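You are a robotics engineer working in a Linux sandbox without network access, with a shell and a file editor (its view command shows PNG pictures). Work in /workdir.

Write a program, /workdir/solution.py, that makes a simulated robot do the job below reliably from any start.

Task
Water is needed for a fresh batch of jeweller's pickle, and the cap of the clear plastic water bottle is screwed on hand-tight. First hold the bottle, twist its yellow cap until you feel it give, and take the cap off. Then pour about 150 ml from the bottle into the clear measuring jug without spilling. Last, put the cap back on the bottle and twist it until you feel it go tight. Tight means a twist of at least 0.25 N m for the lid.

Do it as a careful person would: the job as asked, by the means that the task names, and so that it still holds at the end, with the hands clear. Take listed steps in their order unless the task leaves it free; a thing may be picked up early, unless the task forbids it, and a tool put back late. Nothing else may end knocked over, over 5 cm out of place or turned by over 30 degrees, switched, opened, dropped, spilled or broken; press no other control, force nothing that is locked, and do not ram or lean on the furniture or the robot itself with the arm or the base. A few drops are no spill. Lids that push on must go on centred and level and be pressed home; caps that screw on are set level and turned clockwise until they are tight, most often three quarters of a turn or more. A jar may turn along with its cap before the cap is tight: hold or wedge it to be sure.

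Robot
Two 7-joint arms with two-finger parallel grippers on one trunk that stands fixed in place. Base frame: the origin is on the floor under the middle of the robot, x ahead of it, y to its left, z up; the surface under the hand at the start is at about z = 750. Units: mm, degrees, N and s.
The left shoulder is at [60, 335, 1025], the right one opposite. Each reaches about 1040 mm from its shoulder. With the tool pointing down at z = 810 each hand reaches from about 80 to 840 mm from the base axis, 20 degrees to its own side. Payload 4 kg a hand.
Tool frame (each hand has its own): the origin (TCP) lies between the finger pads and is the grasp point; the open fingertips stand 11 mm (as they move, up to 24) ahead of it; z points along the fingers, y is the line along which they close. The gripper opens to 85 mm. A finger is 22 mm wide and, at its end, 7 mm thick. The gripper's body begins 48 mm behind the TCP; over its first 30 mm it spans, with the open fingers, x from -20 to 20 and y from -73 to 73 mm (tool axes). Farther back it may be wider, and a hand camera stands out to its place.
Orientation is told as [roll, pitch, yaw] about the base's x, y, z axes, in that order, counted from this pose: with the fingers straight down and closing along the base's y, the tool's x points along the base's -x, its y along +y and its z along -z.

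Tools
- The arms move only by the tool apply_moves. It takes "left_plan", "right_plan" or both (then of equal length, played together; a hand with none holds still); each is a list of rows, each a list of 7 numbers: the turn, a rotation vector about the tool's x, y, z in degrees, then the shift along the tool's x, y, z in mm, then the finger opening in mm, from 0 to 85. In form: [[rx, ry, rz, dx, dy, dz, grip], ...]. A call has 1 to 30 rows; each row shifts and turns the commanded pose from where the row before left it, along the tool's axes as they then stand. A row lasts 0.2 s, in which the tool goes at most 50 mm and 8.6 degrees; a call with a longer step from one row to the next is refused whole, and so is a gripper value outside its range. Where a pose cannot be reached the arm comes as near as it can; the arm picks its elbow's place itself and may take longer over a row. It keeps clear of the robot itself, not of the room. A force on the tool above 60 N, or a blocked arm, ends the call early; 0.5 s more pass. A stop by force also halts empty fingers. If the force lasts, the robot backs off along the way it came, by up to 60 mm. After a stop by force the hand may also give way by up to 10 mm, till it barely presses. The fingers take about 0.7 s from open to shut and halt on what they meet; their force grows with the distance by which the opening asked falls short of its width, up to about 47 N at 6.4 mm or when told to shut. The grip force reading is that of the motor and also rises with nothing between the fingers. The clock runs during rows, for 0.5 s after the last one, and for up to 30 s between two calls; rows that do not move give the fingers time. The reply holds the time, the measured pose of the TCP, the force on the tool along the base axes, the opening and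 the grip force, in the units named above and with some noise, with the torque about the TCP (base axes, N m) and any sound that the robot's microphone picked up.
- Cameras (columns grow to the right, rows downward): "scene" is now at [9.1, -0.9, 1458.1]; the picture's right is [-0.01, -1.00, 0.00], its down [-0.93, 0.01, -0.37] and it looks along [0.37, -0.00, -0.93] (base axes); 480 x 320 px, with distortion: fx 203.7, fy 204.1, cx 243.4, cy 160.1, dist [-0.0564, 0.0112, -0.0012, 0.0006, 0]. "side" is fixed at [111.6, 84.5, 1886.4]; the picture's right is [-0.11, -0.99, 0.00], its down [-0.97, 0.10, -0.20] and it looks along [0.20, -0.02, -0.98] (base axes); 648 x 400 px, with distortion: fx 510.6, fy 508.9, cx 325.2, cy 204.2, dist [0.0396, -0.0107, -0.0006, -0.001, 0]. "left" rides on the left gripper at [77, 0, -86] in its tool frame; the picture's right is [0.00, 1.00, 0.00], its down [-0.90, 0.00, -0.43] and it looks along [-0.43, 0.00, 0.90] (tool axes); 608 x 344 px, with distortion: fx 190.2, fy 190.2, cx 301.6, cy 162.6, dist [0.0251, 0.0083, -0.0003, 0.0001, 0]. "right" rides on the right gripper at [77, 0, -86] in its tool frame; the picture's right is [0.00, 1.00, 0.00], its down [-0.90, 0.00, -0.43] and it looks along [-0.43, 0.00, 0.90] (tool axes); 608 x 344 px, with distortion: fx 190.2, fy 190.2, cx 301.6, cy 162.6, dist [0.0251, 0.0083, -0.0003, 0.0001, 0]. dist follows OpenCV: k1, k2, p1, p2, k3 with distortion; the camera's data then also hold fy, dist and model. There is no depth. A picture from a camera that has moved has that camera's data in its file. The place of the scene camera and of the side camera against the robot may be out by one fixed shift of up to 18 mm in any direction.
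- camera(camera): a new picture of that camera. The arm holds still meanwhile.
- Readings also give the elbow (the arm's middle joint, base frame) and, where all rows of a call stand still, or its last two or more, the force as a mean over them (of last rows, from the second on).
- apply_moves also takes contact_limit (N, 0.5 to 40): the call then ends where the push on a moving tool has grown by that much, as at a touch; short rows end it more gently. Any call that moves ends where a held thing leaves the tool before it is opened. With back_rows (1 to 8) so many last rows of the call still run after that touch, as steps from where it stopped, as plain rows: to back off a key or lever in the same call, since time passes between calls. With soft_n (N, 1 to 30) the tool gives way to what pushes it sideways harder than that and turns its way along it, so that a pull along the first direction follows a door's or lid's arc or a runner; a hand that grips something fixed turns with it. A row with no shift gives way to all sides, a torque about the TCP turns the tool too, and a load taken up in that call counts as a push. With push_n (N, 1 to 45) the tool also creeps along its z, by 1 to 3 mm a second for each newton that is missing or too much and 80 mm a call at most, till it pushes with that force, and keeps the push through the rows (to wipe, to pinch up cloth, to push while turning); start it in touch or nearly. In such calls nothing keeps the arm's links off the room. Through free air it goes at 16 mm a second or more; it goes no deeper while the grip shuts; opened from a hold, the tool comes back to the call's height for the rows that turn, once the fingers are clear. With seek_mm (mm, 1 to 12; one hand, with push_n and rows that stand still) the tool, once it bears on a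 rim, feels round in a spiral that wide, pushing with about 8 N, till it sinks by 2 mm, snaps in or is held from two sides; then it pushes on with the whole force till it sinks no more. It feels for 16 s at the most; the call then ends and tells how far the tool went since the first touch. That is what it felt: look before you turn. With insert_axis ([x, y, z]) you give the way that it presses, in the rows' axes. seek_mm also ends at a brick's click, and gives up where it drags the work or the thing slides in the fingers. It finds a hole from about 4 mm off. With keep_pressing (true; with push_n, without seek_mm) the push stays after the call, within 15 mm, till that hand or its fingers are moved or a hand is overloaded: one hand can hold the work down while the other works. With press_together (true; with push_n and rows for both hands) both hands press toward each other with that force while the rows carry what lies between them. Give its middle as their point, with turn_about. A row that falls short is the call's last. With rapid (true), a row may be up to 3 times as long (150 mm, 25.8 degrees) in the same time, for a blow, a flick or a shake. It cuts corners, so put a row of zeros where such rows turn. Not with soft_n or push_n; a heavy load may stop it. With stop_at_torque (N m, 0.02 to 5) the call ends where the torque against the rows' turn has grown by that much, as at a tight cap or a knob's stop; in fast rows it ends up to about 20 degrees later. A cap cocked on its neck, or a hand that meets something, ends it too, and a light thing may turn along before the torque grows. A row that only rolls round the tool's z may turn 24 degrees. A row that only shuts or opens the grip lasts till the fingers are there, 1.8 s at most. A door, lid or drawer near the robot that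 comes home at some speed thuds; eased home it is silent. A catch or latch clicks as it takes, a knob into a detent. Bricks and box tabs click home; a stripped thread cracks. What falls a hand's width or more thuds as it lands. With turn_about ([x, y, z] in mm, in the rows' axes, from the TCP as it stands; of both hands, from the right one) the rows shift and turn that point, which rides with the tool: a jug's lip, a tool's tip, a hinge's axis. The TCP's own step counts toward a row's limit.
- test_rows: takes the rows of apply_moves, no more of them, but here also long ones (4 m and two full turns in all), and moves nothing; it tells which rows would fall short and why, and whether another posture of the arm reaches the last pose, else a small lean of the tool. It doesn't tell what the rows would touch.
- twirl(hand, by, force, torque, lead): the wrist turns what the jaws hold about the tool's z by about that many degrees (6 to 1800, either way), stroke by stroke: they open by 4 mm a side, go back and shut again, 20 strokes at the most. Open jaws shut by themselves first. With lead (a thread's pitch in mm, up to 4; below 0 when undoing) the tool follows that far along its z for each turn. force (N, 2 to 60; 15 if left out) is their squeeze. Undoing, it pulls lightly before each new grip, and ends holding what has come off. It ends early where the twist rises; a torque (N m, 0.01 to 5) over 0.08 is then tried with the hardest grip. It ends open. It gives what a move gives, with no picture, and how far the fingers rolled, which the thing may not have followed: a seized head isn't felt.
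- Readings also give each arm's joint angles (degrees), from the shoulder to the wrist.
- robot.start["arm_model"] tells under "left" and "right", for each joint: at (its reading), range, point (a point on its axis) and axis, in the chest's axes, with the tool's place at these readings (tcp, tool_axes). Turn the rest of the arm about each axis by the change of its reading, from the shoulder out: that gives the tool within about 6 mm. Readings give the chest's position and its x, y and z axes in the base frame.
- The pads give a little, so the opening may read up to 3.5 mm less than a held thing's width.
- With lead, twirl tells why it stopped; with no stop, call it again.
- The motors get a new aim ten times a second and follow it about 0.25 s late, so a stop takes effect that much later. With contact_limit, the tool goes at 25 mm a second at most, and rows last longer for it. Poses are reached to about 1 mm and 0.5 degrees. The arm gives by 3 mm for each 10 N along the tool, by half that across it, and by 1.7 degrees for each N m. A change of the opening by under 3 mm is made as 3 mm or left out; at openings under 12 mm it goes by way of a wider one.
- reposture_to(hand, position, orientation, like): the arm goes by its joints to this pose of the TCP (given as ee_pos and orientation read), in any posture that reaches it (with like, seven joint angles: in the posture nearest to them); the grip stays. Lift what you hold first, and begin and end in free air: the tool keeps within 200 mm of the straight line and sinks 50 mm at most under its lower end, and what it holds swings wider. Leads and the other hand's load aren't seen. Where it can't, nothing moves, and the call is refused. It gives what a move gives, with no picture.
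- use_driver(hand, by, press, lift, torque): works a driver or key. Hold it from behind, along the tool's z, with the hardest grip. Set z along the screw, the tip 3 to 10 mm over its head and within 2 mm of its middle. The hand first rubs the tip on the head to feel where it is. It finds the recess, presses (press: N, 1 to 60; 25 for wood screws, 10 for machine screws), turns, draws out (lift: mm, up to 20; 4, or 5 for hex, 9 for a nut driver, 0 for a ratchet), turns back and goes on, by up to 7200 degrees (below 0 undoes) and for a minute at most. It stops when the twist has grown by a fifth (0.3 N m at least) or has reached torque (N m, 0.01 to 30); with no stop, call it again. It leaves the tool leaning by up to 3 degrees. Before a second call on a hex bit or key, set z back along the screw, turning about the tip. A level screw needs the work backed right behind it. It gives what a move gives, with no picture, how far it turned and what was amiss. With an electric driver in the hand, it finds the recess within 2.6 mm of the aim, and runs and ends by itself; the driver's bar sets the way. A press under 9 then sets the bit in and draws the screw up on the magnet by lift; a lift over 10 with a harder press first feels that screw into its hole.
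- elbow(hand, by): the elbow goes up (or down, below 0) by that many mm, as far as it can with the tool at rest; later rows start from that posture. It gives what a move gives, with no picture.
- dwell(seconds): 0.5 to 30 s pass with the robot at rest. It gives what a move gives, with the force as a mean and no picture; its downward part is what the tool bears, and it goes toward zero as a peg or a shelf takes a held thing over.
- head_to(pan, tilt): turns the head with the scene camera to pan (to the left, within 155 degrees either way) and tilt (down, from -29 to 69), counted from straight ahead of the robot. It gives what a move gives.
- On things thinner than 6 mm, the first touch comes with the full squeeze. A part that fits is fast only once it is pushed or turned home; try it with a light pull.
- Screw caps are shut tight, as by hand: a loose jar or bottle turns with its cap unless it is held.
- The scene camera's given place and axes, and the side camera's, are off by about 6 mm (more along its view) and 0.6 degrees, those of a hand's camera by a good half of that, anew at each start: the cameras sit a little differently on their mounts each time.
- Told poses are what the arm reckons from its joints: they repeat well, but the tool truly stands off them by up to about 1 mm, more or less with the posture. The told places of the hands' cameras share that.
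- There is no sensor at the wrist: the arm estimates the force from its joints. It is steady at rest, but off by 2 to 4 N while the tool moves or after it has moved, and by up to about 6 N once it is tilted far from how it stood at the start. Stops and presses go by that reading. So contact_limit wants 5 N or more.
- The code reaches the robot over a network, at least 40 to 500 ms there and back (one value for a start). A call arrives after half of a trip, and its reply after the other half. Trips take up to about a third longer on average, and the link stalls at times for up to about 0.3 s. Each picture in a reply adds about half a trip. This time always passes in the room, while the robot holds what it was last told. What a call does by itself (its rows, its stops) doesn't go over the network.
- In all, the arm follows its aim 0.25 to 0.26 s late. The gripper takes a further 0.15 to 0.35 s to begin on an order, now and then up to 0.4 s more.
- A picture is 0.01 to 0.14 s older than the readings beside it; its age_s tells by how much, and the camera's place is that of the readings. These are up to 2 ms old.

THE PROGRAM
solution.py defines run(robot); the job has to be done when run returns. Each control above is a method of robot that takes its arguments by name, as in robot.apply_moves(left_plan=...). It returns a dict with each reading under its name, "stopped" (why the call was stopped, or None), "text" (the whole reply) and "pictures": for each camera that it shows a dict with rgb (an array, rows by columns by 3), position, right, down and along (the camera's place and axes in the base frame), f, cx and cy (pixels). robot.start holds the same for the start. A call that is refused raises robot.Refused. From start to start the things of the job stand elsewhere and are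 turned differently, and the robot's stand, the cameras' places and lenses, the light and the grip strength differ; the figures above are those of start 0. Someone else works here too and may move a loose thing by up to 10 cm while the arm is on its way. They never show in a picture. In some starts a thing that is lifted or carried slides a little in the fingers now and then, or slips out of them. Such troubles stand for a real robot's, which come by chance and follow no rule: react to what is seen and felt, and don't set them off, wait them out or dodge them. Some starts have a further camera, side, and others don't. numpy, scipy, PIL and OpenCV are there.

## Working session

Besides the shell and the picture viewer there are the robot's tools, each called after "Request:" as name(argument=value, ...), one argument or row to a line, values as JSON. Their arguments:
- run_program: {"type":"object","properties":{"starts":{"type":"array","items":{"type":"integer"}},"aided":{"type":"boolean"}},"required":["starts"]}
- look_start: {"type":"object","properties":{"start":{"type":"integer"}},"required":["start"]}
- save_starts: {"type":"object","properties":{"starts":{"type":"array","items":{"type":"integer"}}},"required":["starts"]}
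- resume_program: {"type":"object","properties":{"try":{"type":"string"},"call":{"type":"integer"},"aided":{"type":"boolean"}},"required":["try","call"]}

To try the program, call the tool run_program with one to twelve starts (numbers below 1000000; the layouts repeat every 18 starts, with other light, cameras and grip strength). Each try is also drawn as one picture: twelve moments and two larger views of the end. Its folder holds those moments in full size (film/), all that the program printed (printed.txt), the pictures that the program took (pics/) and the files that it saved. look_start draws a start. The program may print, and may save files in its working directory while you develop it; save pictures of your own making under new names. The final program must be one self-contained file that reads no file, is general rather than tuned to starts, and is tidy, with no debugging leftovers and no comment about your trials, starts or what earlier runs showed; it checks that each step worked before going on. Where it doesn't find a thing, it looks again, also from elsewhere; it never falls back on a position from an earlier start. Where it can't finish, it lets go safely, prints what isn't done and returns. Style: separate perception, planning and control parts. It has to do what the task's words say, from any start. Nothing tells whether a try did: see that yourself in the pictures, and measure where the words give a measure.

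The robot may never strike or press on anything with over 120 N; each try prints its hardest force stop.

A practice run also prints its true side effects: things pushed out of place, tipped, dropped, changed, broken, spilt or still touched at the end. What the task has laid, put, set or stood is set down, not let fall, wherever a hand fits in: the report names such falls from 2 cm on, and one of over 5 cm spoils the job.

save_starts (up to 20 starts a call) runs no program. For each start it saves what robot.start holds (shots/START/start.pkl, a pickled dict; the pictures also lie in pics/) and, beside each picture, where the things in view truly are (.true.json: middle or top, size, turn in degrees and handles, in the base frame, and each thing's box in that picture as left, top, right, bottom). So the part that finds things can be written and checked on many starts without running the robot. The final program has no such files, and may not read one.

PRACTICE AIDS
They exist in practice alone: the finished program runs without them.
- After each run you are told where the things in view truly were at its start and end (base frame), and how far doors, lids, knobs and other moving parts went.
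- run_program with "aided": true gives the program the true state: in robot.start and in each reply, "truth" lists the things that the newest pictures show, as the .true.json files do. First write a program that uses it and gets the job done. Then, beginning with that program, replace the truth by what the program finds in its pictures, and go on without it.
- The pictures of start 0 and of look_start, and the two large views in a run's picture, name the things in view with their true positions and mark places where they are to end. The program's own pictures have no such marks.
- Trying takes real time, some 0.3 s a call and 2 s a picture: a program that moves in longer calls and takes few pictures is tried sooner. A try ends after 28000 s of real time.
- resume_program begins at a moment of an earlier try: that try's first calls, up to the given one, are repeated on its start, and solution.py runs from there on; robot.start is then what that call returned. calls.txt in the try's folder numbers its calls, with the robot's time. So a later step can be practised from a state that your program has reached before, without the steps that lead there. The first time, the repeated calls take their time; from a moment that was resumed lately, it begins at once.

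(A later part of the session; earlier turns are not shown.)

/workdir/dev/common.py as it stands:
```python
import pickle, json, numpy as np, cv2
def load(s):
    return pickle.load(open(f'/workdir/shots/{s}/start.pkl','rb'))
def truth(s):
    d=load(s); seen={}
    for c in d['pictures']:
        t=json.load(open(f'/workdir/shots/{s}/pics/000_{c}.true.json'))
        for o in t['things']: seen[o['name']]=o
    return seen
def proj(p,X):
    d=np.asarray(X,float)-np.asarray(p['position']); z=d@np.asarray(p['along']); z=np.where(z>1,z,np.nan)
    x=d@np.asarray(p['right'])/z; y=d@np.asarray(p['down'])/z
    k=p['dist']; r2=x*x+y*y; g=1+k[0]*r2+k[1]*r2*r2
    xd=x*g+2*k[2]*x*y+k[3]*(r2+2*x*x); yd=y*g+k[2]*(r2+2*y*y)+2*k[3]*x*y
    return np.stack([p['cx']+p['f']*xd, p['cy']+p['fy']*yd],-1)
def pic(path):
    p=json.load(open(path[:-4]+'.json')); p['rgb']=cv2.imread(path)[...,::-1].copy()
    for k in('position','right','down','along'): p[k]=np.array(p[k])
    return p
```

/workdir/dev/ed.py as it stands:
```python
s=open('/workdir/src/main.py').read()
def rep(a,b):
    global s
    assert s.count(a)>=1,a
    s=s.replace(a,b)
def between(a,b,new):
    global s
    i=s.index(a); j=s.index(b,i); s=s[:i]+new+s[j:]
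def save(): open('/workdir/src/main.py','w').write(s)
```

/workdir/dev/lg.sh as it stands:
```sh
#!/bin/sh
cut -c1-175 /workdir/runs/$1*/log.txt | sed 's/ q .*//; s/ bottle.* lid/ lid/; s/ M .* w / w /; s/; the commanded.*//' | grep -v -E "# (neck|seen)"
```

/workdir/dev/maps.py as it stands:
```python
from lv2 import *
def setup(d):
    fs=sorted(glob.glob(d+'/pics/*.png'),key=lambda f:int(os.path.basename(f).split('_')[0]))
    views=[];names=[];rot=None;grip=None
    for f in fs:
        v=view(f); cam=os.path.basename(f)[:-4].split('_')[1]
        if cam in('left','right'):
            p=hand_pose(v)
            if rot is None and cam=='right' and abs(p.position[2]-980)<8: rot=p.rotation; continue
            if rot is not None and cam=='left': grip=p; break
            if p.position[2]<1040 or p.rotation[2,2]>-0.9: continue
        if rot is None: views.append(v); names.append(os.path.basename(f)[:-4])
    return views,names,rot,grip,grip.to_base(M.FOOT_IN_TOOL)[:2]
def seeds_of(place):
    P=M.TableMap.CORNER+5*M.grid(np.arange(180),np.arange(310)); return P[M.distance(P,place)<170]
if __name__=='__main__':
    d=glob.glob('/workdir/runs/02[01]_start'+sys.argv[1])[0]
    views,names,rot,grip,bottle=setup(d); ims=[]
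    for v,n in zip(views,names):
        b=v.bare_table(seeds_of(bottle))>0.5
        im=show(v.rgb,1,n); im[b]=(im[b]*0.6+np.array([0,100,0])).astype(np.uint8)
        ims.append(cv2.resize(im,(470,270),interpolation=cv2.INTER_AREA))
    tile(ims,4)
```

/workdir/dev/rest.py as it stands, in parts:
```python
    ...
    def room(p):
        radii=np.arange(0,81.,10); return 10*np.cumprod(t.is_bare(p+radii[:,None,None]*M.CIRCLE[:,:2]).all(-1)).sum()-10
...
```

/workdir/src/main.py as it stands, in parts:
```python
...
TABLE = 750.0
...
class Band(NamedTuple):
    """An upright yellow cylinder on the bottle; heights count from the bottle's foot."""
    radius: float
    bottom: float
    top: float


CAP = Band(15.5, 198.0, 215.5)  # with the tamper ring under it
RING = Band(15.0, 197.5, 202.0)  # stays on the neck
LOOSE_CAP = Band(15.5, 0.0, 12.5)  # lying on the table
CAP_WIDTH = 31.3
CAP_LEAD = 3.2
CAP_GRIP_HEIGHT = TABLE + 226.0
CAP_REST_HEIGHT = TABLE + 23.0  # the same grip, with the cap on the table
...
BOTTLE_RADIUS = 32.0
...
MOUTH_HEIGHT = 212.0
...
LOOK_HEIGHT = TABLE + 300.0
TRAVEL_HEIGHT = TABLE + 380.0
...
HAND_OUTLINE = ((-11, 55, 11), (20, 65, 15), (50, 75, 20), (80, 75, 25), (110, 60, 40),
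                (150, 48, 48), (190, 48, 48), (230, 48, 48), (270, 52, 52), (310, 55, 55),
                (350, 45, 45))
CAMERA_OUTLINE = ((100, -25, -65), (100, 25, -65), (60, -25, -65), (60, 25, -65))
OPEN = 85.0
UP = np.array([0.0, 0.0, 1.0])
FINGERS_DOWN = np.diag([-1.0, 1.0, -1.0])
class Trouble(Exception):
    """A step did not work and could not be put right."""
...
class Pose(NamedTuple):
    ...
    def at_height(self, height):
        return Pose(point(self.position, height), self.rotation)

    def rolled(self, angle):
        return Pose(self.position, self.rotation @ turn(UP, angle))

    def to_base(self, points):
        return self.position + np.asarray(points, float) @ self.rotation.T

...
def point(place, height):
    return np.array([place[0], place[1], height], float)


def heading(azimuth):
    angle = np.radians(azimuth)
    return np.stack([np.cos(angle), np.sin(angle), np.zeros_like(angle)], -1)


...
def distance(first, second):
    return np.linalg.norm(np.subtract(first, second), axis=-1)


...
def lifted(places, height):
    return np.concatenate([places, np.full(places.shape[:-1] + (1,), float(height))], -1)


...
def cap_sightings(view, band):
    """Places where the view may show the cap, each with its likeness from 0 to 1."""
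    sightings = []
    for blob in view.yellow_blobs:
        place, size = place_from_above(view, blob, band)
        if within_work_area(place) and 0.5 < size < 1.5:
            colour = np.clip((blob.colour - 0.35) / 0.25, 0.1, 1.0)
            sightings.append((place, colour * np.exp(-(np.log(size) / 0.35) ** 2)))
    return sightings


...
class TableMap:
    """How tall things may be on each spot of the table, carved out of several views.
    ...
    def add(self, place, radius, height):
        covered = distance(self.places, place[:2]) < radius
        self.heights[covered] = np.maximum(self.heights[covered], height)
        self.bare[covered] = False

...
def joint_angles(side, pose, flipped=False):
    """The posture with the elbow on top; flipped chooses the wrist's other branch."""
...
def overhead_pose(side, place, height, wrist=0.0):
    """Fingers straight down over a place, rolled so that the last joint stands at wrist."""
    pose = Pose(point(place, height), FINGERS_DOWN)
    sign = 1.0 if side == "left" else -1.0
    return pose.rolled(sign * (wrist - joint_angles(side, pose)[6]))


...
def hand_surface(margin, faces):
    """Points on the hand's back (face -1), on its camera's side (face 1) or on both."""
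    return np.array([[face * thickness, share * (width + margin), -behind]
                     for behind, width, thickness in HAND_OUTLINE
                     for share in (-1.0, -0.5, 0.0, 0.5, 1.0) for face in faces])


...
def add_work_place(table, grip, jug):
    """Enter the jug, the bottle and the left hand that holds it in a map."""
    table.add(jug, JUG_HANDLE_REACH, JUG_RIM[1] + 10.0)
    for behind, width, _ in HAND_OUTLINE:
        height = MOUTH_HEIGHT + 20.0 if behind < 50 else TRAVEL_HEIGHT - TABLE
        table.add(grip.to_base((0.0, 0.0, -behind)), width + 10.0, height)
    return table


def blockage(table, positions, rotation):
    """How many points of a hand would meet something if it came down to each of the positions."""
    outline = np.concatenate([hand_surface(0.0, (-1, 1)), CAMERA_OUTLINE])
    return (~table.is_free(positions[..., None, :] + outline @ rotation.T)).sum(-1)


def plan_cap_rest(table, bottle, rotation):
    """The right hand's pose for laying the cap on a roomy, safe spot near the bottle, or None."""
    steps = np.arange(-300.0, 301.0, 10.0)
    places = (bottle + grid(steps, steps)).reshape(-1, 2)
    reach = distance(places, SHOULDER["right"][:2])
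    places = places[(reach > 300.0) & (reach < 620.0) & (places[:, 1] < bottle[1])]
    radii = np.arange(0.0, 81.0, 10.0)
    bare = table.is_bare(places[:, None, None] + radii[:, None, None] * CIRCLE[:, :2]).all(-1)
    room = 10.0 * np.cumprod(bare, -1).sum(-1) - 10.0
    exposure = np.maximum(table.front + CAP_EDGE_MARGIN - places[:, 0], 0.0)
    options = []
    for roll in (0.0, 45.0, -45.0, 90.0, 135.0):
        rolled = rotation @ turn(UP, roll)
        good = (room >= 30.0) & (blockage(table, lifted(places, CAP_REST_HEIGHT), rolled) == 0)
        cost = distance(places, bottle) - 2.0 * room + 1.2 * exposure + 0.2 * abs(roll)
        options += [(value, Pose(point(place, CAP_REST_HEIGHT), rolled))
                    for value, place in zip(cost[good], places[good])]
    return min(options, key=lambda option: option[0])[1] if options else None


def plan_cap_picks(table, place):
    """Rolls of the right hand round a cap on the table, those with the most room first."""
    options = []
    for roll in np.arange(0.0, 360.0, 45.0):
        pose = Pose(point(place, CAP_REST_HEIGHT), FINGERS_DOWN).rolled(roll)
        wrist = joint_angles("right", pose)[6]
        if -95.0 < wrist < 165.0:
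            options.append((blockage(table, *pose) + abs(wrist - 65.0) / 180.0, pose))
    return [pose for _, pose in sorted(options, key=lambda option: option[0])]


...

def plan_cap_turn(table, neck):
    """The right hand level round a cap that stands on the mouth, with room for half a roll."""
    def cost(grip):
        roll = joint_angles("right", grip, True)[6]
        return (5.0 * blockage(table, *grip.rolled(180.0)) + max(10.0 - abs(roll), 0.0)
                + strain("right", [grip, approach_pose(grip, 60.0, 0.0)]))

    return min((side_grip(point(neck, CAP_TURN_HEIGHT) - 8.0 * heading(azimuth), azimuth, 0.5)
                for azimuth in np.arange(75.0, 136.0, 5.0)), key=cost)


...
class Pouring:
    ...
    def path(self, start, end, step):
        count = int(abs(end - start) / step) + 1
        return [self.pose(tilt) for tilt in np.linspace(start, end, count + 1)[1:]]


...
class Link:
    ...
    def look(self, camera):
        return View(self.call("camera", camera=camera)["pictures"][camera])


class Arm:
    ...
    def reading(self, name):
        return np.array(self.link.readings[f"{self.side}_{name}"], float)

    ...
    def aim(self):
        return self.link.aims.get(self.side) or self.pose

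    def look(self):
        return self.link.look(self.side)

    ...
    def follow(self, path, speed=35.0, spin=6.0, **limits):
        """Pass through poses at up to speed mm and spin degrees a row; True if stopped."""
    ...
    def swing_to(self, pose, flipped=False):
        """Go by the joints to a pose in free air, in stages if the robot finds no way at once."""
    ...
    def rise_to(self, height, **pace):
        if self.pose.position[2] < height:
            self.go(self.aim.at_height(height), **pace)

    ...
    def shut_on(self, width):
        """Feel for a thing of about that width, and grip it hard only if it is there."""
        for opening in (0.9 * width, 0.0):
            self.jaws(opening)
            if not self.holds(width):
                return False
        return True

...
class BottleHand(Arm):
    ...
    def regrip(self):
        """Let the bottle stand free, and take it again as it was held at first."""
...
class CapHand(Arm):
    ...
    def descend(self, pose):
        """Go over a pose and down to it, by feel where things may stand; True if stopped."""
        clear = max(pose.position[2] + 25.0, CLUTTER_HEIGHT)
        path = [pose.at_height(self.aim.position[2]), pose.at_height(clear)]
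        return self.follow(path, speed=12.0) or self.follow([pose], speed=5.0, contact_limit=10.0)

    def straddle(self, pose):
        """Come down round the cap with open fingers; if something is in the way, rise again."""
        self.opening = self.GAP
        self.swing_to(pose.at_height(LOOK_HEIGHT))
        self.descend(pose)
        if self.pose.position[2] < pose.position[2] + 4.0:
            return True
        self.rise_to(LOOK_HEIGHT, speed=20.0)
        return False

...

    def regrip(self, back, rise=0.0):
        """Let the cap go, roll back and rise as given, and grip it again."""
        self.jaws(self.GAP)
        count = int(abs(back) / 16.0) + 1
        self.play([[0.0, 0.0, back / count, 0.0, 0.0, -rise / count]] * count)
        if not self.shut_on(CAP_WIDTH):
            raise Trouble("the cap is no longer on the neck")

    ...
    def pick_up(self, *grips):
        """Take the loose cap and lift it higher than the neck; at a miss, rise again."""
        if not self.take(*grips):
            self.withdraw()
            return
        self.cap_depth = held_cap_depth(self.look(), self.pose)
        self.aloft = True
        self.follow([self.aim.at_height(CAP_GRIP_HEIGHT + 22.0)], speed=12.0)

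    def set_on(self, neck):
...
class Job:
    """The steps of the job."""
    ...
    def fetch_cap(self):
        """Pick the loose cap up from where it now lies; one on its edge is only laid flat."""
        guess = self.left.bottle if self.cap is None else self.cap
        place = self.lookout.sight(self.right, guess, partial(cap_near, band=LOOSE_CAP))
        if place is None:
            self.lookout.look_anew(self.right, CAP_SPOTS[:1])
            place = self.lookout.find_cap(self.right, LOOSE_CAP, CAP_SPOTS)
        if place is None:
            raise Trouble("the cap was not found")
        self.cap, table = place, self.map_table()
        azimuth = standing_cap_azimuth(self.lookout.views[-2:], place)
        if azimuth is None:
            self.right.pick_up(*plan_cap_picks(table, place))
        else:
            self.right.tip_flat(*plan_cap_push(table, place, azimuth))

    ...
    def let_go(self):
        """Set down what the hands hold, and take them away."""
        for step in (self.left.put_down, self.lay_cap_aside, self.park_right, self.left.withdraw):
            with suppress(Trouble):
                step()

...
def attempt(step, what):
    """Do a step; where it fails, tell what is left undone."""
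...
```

```bash
cd /workdir/src; cat > /tmp/e2.py <<'E'
from ed import *
rep('''    bottom: float
    top: float

''','''    bottom: float
    top: float
    least_size: float = 1.0  # how small it may look

''')
rep('''LOOSE_CAP = Band(15.5, 0.0, 12.5)  # lying on the table
''','''LOOSE_CAP = Band(15.5, 0.0, 12.5, 0.8)  # on the table, flat or on its edge
''')
rep('''            sightings.append((place, colour * np.exp(-(np.log(size) / 0.35) ** 2)))
''','''            misfit = np.log(size / np.clip(size, band.least_size, 1.0))
            sightings.append((place, colour * np.exp(-(misfit / 0.35) ** 2)))
''')
between('''def plan_cap_picks(table, place):
''','''def plan_cap_turn(''','''def plan_descents(table, places, height):
    """Poses of the right hand at the places in several rolls, those with the most room first."""
    options = []
    for place in places:
        for roll in np.arange(0.0, 360.0, 45.0):
            pose = Pose(point(place, height), FINGERS_DOWN).rolled(roll)
            wrist = joint_angles("right", pose)[6]
            if -95.0 < wrist < 165.0:
                options.append((blockage(table, *pose) + abs(wrist - 65.0) / 180.0, pose))
    return [pose for _, pose in sorted(options, key=lambda option: option[0])]


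def plan_cap_push(table, place, azimuth):
    """Poses before either face of a standing cap, with the fingertips near its top."""
    aside = 30.0 * heading(azimuth)[:2]
    return plan_descents(table, (place - aside, place + aside), CAP_REST_HEIGHT + 23.0)


''')
between('''    def straddle(self, pose):
''','''    def regrip(self, back, rise=0.0):
''','''    def reach_down(self, poses, opening):
        """Come down from above to the first of the poses that proves to have room."""
        self.opening = opening
        for pose in poses:
            self.swing_to(pose.at_height(LOOK_HEIGHT))
            self.descend(pose)
            if self.pose.position[2] < pose.position[2] + 4.0:
                return
            self.rise_to(LOOK_HEIGHT, speed=20.0)
        raise Trouble("the fingers find no room at the cap")

    def take(self, *grips):
        """Come down on the cap from above; True if it is then in the fingers."""
        self.reach_down(grips, self.GAP)
        return self.shut_on(CAP_WIDTH)

    def tip_flat(self, place, *starts):
        """Push a cap that stands on its edge over with shut fingers."""
        self.reach_down(starts, 0.0)
        start = self.aim
        end = Pose(point(place, start.position[2]), start.rotation)
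        self.follow([end], speed=2.0, contact_limit=10.0)
        self.rise_to(LOOK_HEIGHT, speed=20.0)

''')
rep('''self.right.pick_up(*plan_cap_picks(table, place))''','''self.right.pick_up(*plan_descents(table, [place], CAP_REST_HEIGHT))''')
rep('''self.right.tip_flat(*plan_cap_push(table, place, azimuth))''','''self.right.tip_flat(place, *plan_cap_push(table, place, azimuth))''')
save()
E
PYTHONPATH=../dev python3 /tmp/e2.py; cd /workdir; cat > /tmp/tail.py <<'E'

def _run(robot):
    job = Job(robot)
    L, R = job.left, job.right
    L.opening = 0.0; R.opening = R.GAP
    L.grip = L.pose
    job.lookout.jug = np.array([377.0, -302.0]); job.lookout.views = []
    job.lookout.look("scene"); job.lookout.look("right")
    job.cap = np.array([340.0, 105.0])
    attempt(job.recap, "cap")
    job.let_go()
E
cat src/main.py src/devtail.py /tmp/tail.py > solution.py; sed -n 87,93p runs/036_start1061/calls.txt
```

```text
87 197.1 s camera
88 197.2 s camera
89 201.2 s reposture_to
90 201.2 s camera
91 208.7 s reposture_to
92 208.8 s camera
93 216.2 s reposture_to
```

Request:
resume_program(
  try="036_start1061",
  call=90,
  aided=true,
)

```text
start 1061: the program ran to its end; ended at 687 s after 170 calls; force stops 0; side effects: none; picture: runs/037_start1061/film.png
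truly, at the start (base frame, mm): water bottle middle [392.0, 223.0, 856.0], turned -104.0 degrees; measuring jug middle [376.0, -318.0, 822.0], turned -94.0 degrees; lid middle [392.0, 223.0, 960.0], turned -104.0 degrees; butane can middle [404.0, 400.0, 833.0], turned 90.0 degrees; torch igniter button middle [665.0, 275.0, 897.0], slid to -0.0 (shut 0.0, open 5.0); torch gas knob middle [665.0, 300.0, 875.0], turned to 0.0 degrees (shut 0.0, open 120.0); lilac case lid middle [522.0, 104.0, 822.0], turned to -0.0 degrees (shut 0.0, open 105.0); steel heat shield middle [539.0, -45.0, 785.0], turned 90.0 degrees
truly, at the end (base frame, mm): water bottle middle [375.0, 210.0, 856.0], turned -108.0 degrees; measuring jug middle [376.0, -318.0, 822.0], turned -94.0 degrees; lid middle [375.0, 210.0, 960.0], turned 39.0 degrees; bench lamp middle [610.0, -526.0, 985.0], turned 90.0 degrees; brush pot middle [510.0, -430.0, 792.0], turned 90.0 degrees; butane can middle [404.0, 400.0, 833.0], turned 90.0 degrees; lamp button middle [564.0, -566.0, 776.0], slid to -0.0 (shut 0.0, open 3.0); torch igniter button middle [665.0, 275.0, 897.0], slid to -0.0 (shut 0.0, open 5.0); flux brush middle [484.0, -289.0, 753.0], turned 94.0 degrees; lilac case lid middle [522.0, 104.0, 822.0], turned to -0.0 degrees (shut 0.0, open 105.0); torch gas knob middle [665.0, 300.0, 875.0], turned to 0.0 degrees (shut 0.0, open 120.0); flux dish middle [570.0, -300.0, 760.0], turned 90.0 degrees; ring cone middle [424.0, 500.0, 789.0], turned 90.0 degrees; bench lamp plug middle [550.0, -868.0, 900.0], turned -180.0 degrees; lilac case middle [521.0, 104.0, 784.0], turned 90.0 degrees; butane blowtorch middle [665.0, 260.0, 821.0], turned 90.0 degrees
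truly, parts that move: torch igniter button slides from 0 (shut) to 5 (open) mm: -0 at the start, -0 to -0 on the way, -0 at the end; torch gas knob turns from 0 (shut) to 120 (open) degrees: 0 at the start, 0 to 0 on the way, 0 at the end; lilac case lid turns from 0 (shut) to 105 (open) degrees: -0 at the start, -0 to -0 on the way, -0 at the end; third hand swivel turns from -80 (shut) to 80 (open) degrees: 0 at the start, 0 to 0 on the way, 0 at the end; third hand arm turns from -25 (shut) to 50 (open) degrees: 0 at the start, 0 to 0 on the way, 0 at the end; third hand jaw turns from 0 (shut) to 10 (open) degrees: -0 at the start, -0 to -0 on the way, -0 at the end; lamp button slides from 0 (shut) to 3 (open) mm: -0 at the start, -0 to -0 on the way, -0 at the end
The cap went tight after 280 degrees.
```

```bash
cd /workdir; d=$(ls -d runs/0* | tail -1 | cut -c6-8); echo $d; sh dev/lg.sh $d | grep -v "apply1 " | sed 's/ F .* w / w /' | head -48
```

```text
037
1 cam scene lid 344 108 766 y172 t90
2 cam right lid 344 108 766 y172 t90
3 R repos  t=202 p 371.1 192.6 1049.8 o 0 0.1 -55.9 w 39.9
4 cam right lid 344 108 766 y172 t90
5 R repos  t=209 p 370.4 192.4 1050.2 o -0.1 -0.1 174.3 w 39.9
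6 cam right lid 344 108 766 y172 t90
      # sighted right [372.4 191.7] [2.1 -1.7]
7 R repos  t=217 p 339.9 105 1049.9 o 0.1 0.1 -57.8 w 39.9
8 cam right lid 344 108 766 y172 t90
9 R repos  t=224 p 340.3 105 1050.1 o -0.1 -0.1 172.4 w 39.9
10 cam right lid 344 108 766 y172 t90
      # sighted right [345.6 107.6] [0.3 -3.2]
      # slim 0.525 78.0
11 R repos  t=230 p 339.2 78.4 1050.3 o 0.2 0 -90 w 39.9
12 R apply16  t=235 p 339 78.4 879.7 o 0.1 0 -90 w 0
13 R apply17 contact=10 t=238 p 338.9 78.2 797.2 o 0.1 0 -90 w 0
14 R apply16 contact=10 t=241 p 341.2 85.1 796.9 o 0.4 0.8 -89.9 w 0
      >> stopped in row 8 (right hand): the force on the tool changed by as much as was asked
15 R apply13  t=244 p 342.2 88.8 1050.6 o 0 -0.1 -89.9 w 0
17 R repos  t=248 p 370.6 192 1049.8 o 0.1 0.2 -55.6 w 45.5
18 cam right lid 344 108 766 y172 t90
19 R repos  t=255 p 370.5 192 1050.1 o -0.1 -0.2 174.6 w 45.5
20 cam right lid 344 108 766 y172 t90
      # sighted right [373.2 194.9] [2.1 -1.7]
21 R repos  t=263 p 346.1 107.3 1050.6 o 0.3 0 -58 w 45.5
22 cam right lid 344 108 766 y172 t90
23 R repos  t=270 p 345.1 107.6 1050 o -0.2 -0.1 171.9 w 45.5
24 cam right lid 344 108 766 y172 t90
      # sighted right [345.4 107.4] [0.5 -3.4]
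      # slim 0.543 78.0
25 R repos  t=276 p 338.9 78 1050.2 o 0.2 0 -89.9 w 45.5
26 R apply16  t=281 p 338.7 77.8 879.8 o 0.1 0 -89.9 w 0
27 R apply17 contact=10 t=285 p 339.5 78.4 797.2 o 0.1 0.1 -89.9 w 0
28 R apply16 contact=10 t=288 p 341.4 89.3 797.2 o 0.4 0.9 -89.8 w 0
      >> stopped in row 11 (right hand): the force on the tool changed by as much as was asked
29 R apply13  t=291 p 343 93.2 1049.5 o 0 -0.1 -89.8 w 0
33 R repos  t=296 p 370.8 192.4 1049.3 o -0.2 0.2 -55.6 w 45.8
34 cam right lid 348 108 766 y173 t90
35 R repos  t=304 p 370.7 192.5 1049.9 o -0.1 -0.1 174.5 w 45.8
36 cam right lid 348 108 766 y173 t90
      # sighted right [374.3 198.2] [2.1 -2.0]
37 R repos  t=311 p 345.2 106.8 1049.9 o 0.2 0 -58.2 w 45.8
38 cam right lid 348 108 766 y173 t90
39 R repos  t=318 p 345.3 107.8 1050 o -0.2 -0.1 172 w 45.8
40 cam right lid 348 108 766 y173 t90
      # sighted right [349.0 107.0] [0.6 -3.5]
      # slim 0.541 78.0
41 R repos  t=325 p 343 77.8 1050.2 o 0.2 0 -90 w 45.8
```

```bash
cd /workdir; cp src/main.py dev/main_037.py; cd src; cat > /tmp/e2.py <<'E'
from ed import *
rep('''CAMERA_OUTLINE = ((100, -25, -65), (100, 25, -65), (60, -25, -65), (60, 25, -65))
''','''CAMERA_OUTLINE = tuple((x, y, -65) for x in (60, 80, 105) for y in (-28, 0, 28))
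''')
rep('''    for behind, width, _ in HAND_OUTLINE:
        height = MOUTH_HEIGHT + 20.0 if behind < 50 else TRAVEL_HEIGHT - TABLE
        table.add(grip.to_base((0.0, 0.0, -behind)), width + 10.0, height)
''','''    table.add(grip.position, BOTTLE_RADIUS + 14.0, MOUTH_HEIGHT + 20.0)
    for spot in hand_surface(-12.0, (0,)):
        height = MOUTH_HEIGHT + 20.0 if spot[2] > -50.0 else TRAVEL_HEIGHT - TABLE
        table.add(grip.to_base(spot), 26.0, height)
''')
rep('''    """Points on the hand's back (face -1), on its camera's side (face 1) or on both."""
''','''    """Points on the hand's back (face -1), in its middle (0) or on its camera's side (1)."""
''')
rep('''        cost = distance(places, bottle) - 2.0 * room + 1.2 * exposure + 0.2 * abs(roll)
''','''        cost = abs(distance(places, bottle) - 160.0) - 2.0 * room + 1.2 * exposure + 0.2 * abs(roll)
''')
between('''def plan_descents(table, places, height):
''','''def plan_cap_turn(''','''def plan_descents(table, strokes, height):
    """The right hand at the start of each stroke in several rolls, with the most room first."""
    options = []
    for stroke in lifted(np.array(strokes), height):
        for roll in np.arange(0.0, 360.0, 45.0):
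            pose = Pose(stroke[0], FINGERS_DOWN).rolled(roll)
            wrist = joint_angles("right", pose)[6]
            if abs(wrist) < 165.0:
                cost = blockage(table, stroke, pose.rotation).sum() + abs(wrist - 65.0) / 180.0
                options.append((cost, pose))
    return [pose for _, pose in sorted(options, key=lambda option: option[0])]


def plan_cap_pick(table, place):
    """Grips for a cap that lies flat."""
    return plan_descents(table, [[place]], CAP_REST_HEIGHT)


def plan_cap_push(table, place, azimuth):
    """Poses before either face of a standing cap, with the fingertips near its top."""
    strokes = [[place + aside * heading(azimuth)[:2], place] for aside in (-30.0, 30.0)]
    return plan_descents(table, strokes, CAP_REST_HEIGHT + 23.0)


''')
rep('''self.right.pick_up(*plan_descents(table, [place], CAP_REST_HEIGHT))''','''self.right.pick_up(*plan_cap_pick(table, place))''')
rep('''        self.follow([self.aim.at_height(CAP_GRIP_HEIGHT + 22.0)], speed=12.0)
''','''        raised = self.aim.at_height(CAP_GRIP_HEIGHT + 22.0)
        unwind = min(self.reading("joint angles")[6] + 90.0, 0.0)
        self.follow([raised, raised.rolled(unwind)], speed=12.0)
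''')
save()
E
PYTHONPATH=../dev python3 /tmp/e2.py; cd ../dev; cat runlib.py | head -20; cat > /tmp/q.py <<'E'
import sys; sys.path.insert(0,'/workdir/dev')
from lv2 import *
from maps import setup
import main_037 as O
O.note=lambda *a:None
from multiprocessing import Pool
def one(d):
    try: views,names,rot,grip,bottle=setup(d)
    except Exception: return d[-4:]+' -'
    out=[]
    for m in (O,M):
        t=m.add_work_place(m.TableMap(views,bottle),grip,np.array([330.,-330]))
        r=m.plan_cap_rest(t,bottle,rot)
        out.append('None' if r is None else '(%.0f,%.0f) d%.0f w%.0f'%(*r.position[:2],M.distance(r.position[:2],bottle),M.joint_angles('right',r)[6]))
    if r is not None: out.append(' '.join('%.0f:%d'%(M.joint_angles('right',q)[6],M.blockage(t,*q)) for q in M.plan_cap_pick(t,r.position[:2])[:3]))
    return d[-4:]+' '+' -> '.join(out)
ds=sorted(glob.glob('/workdir/runs/020_*')+glob.glob('/workdir/runs/021_*')+glob.glob('/workdir/runs/023_*'))
with Pool(4) as P: print('\n'.join(P.map(one,ds)))
p=M.overhead_pose('right',(340,100),800,-150.); print(M.joint_angles('right',p)[6], M.joint_angles('right',p.rolled(-60.))[6])
E
python3 /tmp/q.py
```

```text
import sys,glob,json,os,numpy as np,cv2
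sys.path.insert(0,'/workdir/src')
from common import pic
import main as M
def rundir(name): return name if os.path.isdir(name) else glob.glob('/workdir/runs/*'+name)[-1]
def shots(name):
    """my call number -> (file, record)"""
    d=rundir(name); rec=[r for r in json.load(open(d+'/rec.json')) if r['name']=='camera']
    fs=sorted((f for f in glob.glob(d+'/pics/*.png') if not os.path.basename(f).startswith('000')),key=lambda f:int(os.path.basename(f).split('_')[0]))
    return {r['n']:(f,r) for r,f in zip(rec,fs)}
def view(f): return M.View(pic(f))
def tr(r,name):
    for o in r['truth']:
        if o['name'].endswith(name):
            c=np.array(o['centre'],float)
            if name=='jug': c-=16*M.heading(o['yaw'])
            return c,o
    return None,None
def pose(r,h):
    return M.Pose(np.array(r['r'][h+'_ee_pos']),M.Rotation.from_euler('xyz',r['r'][h+'_orientation'],degrees=True).as_matrix()@M.FINGERS_DOWN)
1032 (364,140) d149 w124 -> (354,110) d166 w79 -> 79:0 34:0 124:0
1033 (363,78) d148 w123 -> (353,58) d162 w78 -> 82:0 37:0 127:0
1034 (356,135) d156 w34 -> (356,125) d164 w80 -> 33:0 123:0 78:1
1035 (366,60) d163 w121 -> (366,60) d163 w76 -> 83:0 38:0 128:0
1036 (361,65) d144 w124 -> (351,45) d157 w79 -> 83:0 128:0 38:1
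1037 (422,-59) d181 w80 -> (422,-59) d181 w80 -> 53:0 98:0 143:0
1038 (357,-41) d158 w39 -> (367,-61) d180 w88 -> 49:0 94:0 139:0
1039 (417,-76) d161 w125 -> (417,-76) d161 w80 -> 54:0 99:0 144:0
1040 (410,61) d158 w123 -> (410,61) d158 w78 -> 87:0 42:0 132:0
1041 (362,89) d162 w38 -> (362,89) d162 w38 -> 36:0 -144:0 126:1
1042 (505,91) d156 w35 -> (505,71) d170 w81 -> 48:0 93:0 138:0
1043 (354,44) d160 w74 -> (354,44) d160 w74 -> 83:0 38:0 128:0
1044 (500,77) d156 w34 -> (500,57) d170 w81 -> 49:0 94:0 139:0
1045 (366,-22) d148 w127 -> (356,-42) d162 w83 -> 46:0 91:0 136:0
1049 (363,-55) d148 w128 -> (353,-75) d162 w84 -> 49:0 94:0 139:0
1050 (362,132) d156 w34 -> (362,122) d164 w80 -> 79:0 34:0 124:0
1051 (363,79) d148 w124 -> (353,59) d162 w79 -> 82:0 37:0 127:0
1052 (366,154) d149 w124 -> (346,124) d158 w78 -> 122:0 77:1 32:1
1053 (353,59) d160 w120 -> (353,59) d160 w75 -> 82:0 37:0 127:0
1054 (371,64) d150 w125 -> (361,44) d161 w80 -> 84:0 129:0 39:1
1055 (411,-49) d161 w76 -> (421,-49) d160 w76 -> 52:0 97:0 142:0
1056 (367,-18) d149 w128 -> (367,-58) d180 w87 -> 48:0 93:0 138:0
1057 (409,-76) d160 w125 -> (409,-76) d160 w80 -> 54:0 99:0 144:0
1060 (507,90) d156 w35 -> (507,70) d170 w82 -> 48:0 93:0 138:0
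1046 (396,-127) d156 w44 -> (396,-147) d170 w91 -> 61:0 16:0 151:0
1047 (415,-24) d172 w86 -> (415,-34) d178 w87 -> 50:0 95:0 140:0
1048 (357,125) d152 w36 -> (357,105) d161 w38 -> 34:0 124:0 -146:0
1058 (399,61) d155 w122 -> (399,61) d155 w77 -> 86:0 41:0 131:0
1059 -
1061 (361,33) d160 w74 -> (361,33) d160 w74 -> 85:0 40:0 130:0
1062 (503,95) d156 w34 -> (503,75) d170 w81 -> 47:0 92:0 137:0
1063 (355,-29) d152 w126 -> (355,-39) d162 w82 -> 45:0 90:0 135:0
1069 (381,-31) d161 w124 -> (381,-31) d161 w79 -> 47:0 92:0 137:0
1071 (354,59) d160 w120 -> (354,59) d160 w75 -> 82:0 37:0 127:0
1073 (411,-44) d160 w124 -> (411,-44) d160 w79 -> 51:0 96:0 141:0
1075 (410,-75) d160 w124 -> (410,-75) d160 w79 -> 54:0 99:0 144:0
-149.99999999999994 -89.99999999999997
```

```bash
cd /workdir; ls; ls dev; cat /tmp/tail.py; cat dev/final.sh; cat dev/build.sh; wc -l src/main.py; ls -d runs/* 2>/dev/null | tail -5
```

```text
__pycache__
dev
pics
runs
shots
solution.py
src
start0
build.sh
common.py
comp.pkl
comp.py
comp2.py
comp3.py
e1.py
e2.py
e3.py
e4.py
ed.py
explib.py
final.sh
final_019.py
final_020.py
final_021.py
final_023.py
jugdet.py
jugfit.py
kin.py
lev.py
lg.sh
lv.pkl
lv2.py
lv3.py
lv4.py
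lv5.py
lv_prof.pkl
m0.png
m1.png
m2.png
main_018.py
main_037.py
main_before_flip.py
maps.py
mock.py
mont.py
pourkin.py
prof.py
rest.py
resume_jug.py
resume_recap.py
rs.py
runlib.py
sl.py
slip.py
srs.py
sum.sh
t1.py
t10.py
t11.py
t12.py
t13.py
t14.py
t15.py
t16.py
t2.py
t3.py
t4.py
t5.py
t6.py
t7.py
t8.py
t9.py
wood.py

def _run(robot):
    job = Job(robot)
    L, R = job.left, job.right
    L.opening = 0.0; R.opening = R.GAP
    L.grip = L.pose
    job.lookout.jug = np.array([377.0, -302.0]); job.lookout.views = []
    job.lookout.look("scene"); job.lookout.look("right")
    job.cap = np.array([340.0, 105.0])
    attempt(job.recap, "cap")
    job.let_go()
#!/bin/sh
# the final program: main.py without its note() lines
grep -v -E '^\s*note\(' /workdir/src/main.py > /workdir/solution.py
python3 -m py_compile /workdir/solution.py && awk 'length>100{print "long",NR}' /workdir/solution.py
#!/bin/sh
cat /workdir/src/main.py /workdir/src/devtail.py > /workdir/solution.py && python3 -m py_compile /workdir/solution.py
1575 src/main.py
runs/033_start1061
runs/034_start1061
runs/035_start1061
runs/036_start1061
runs/037_start1061
```

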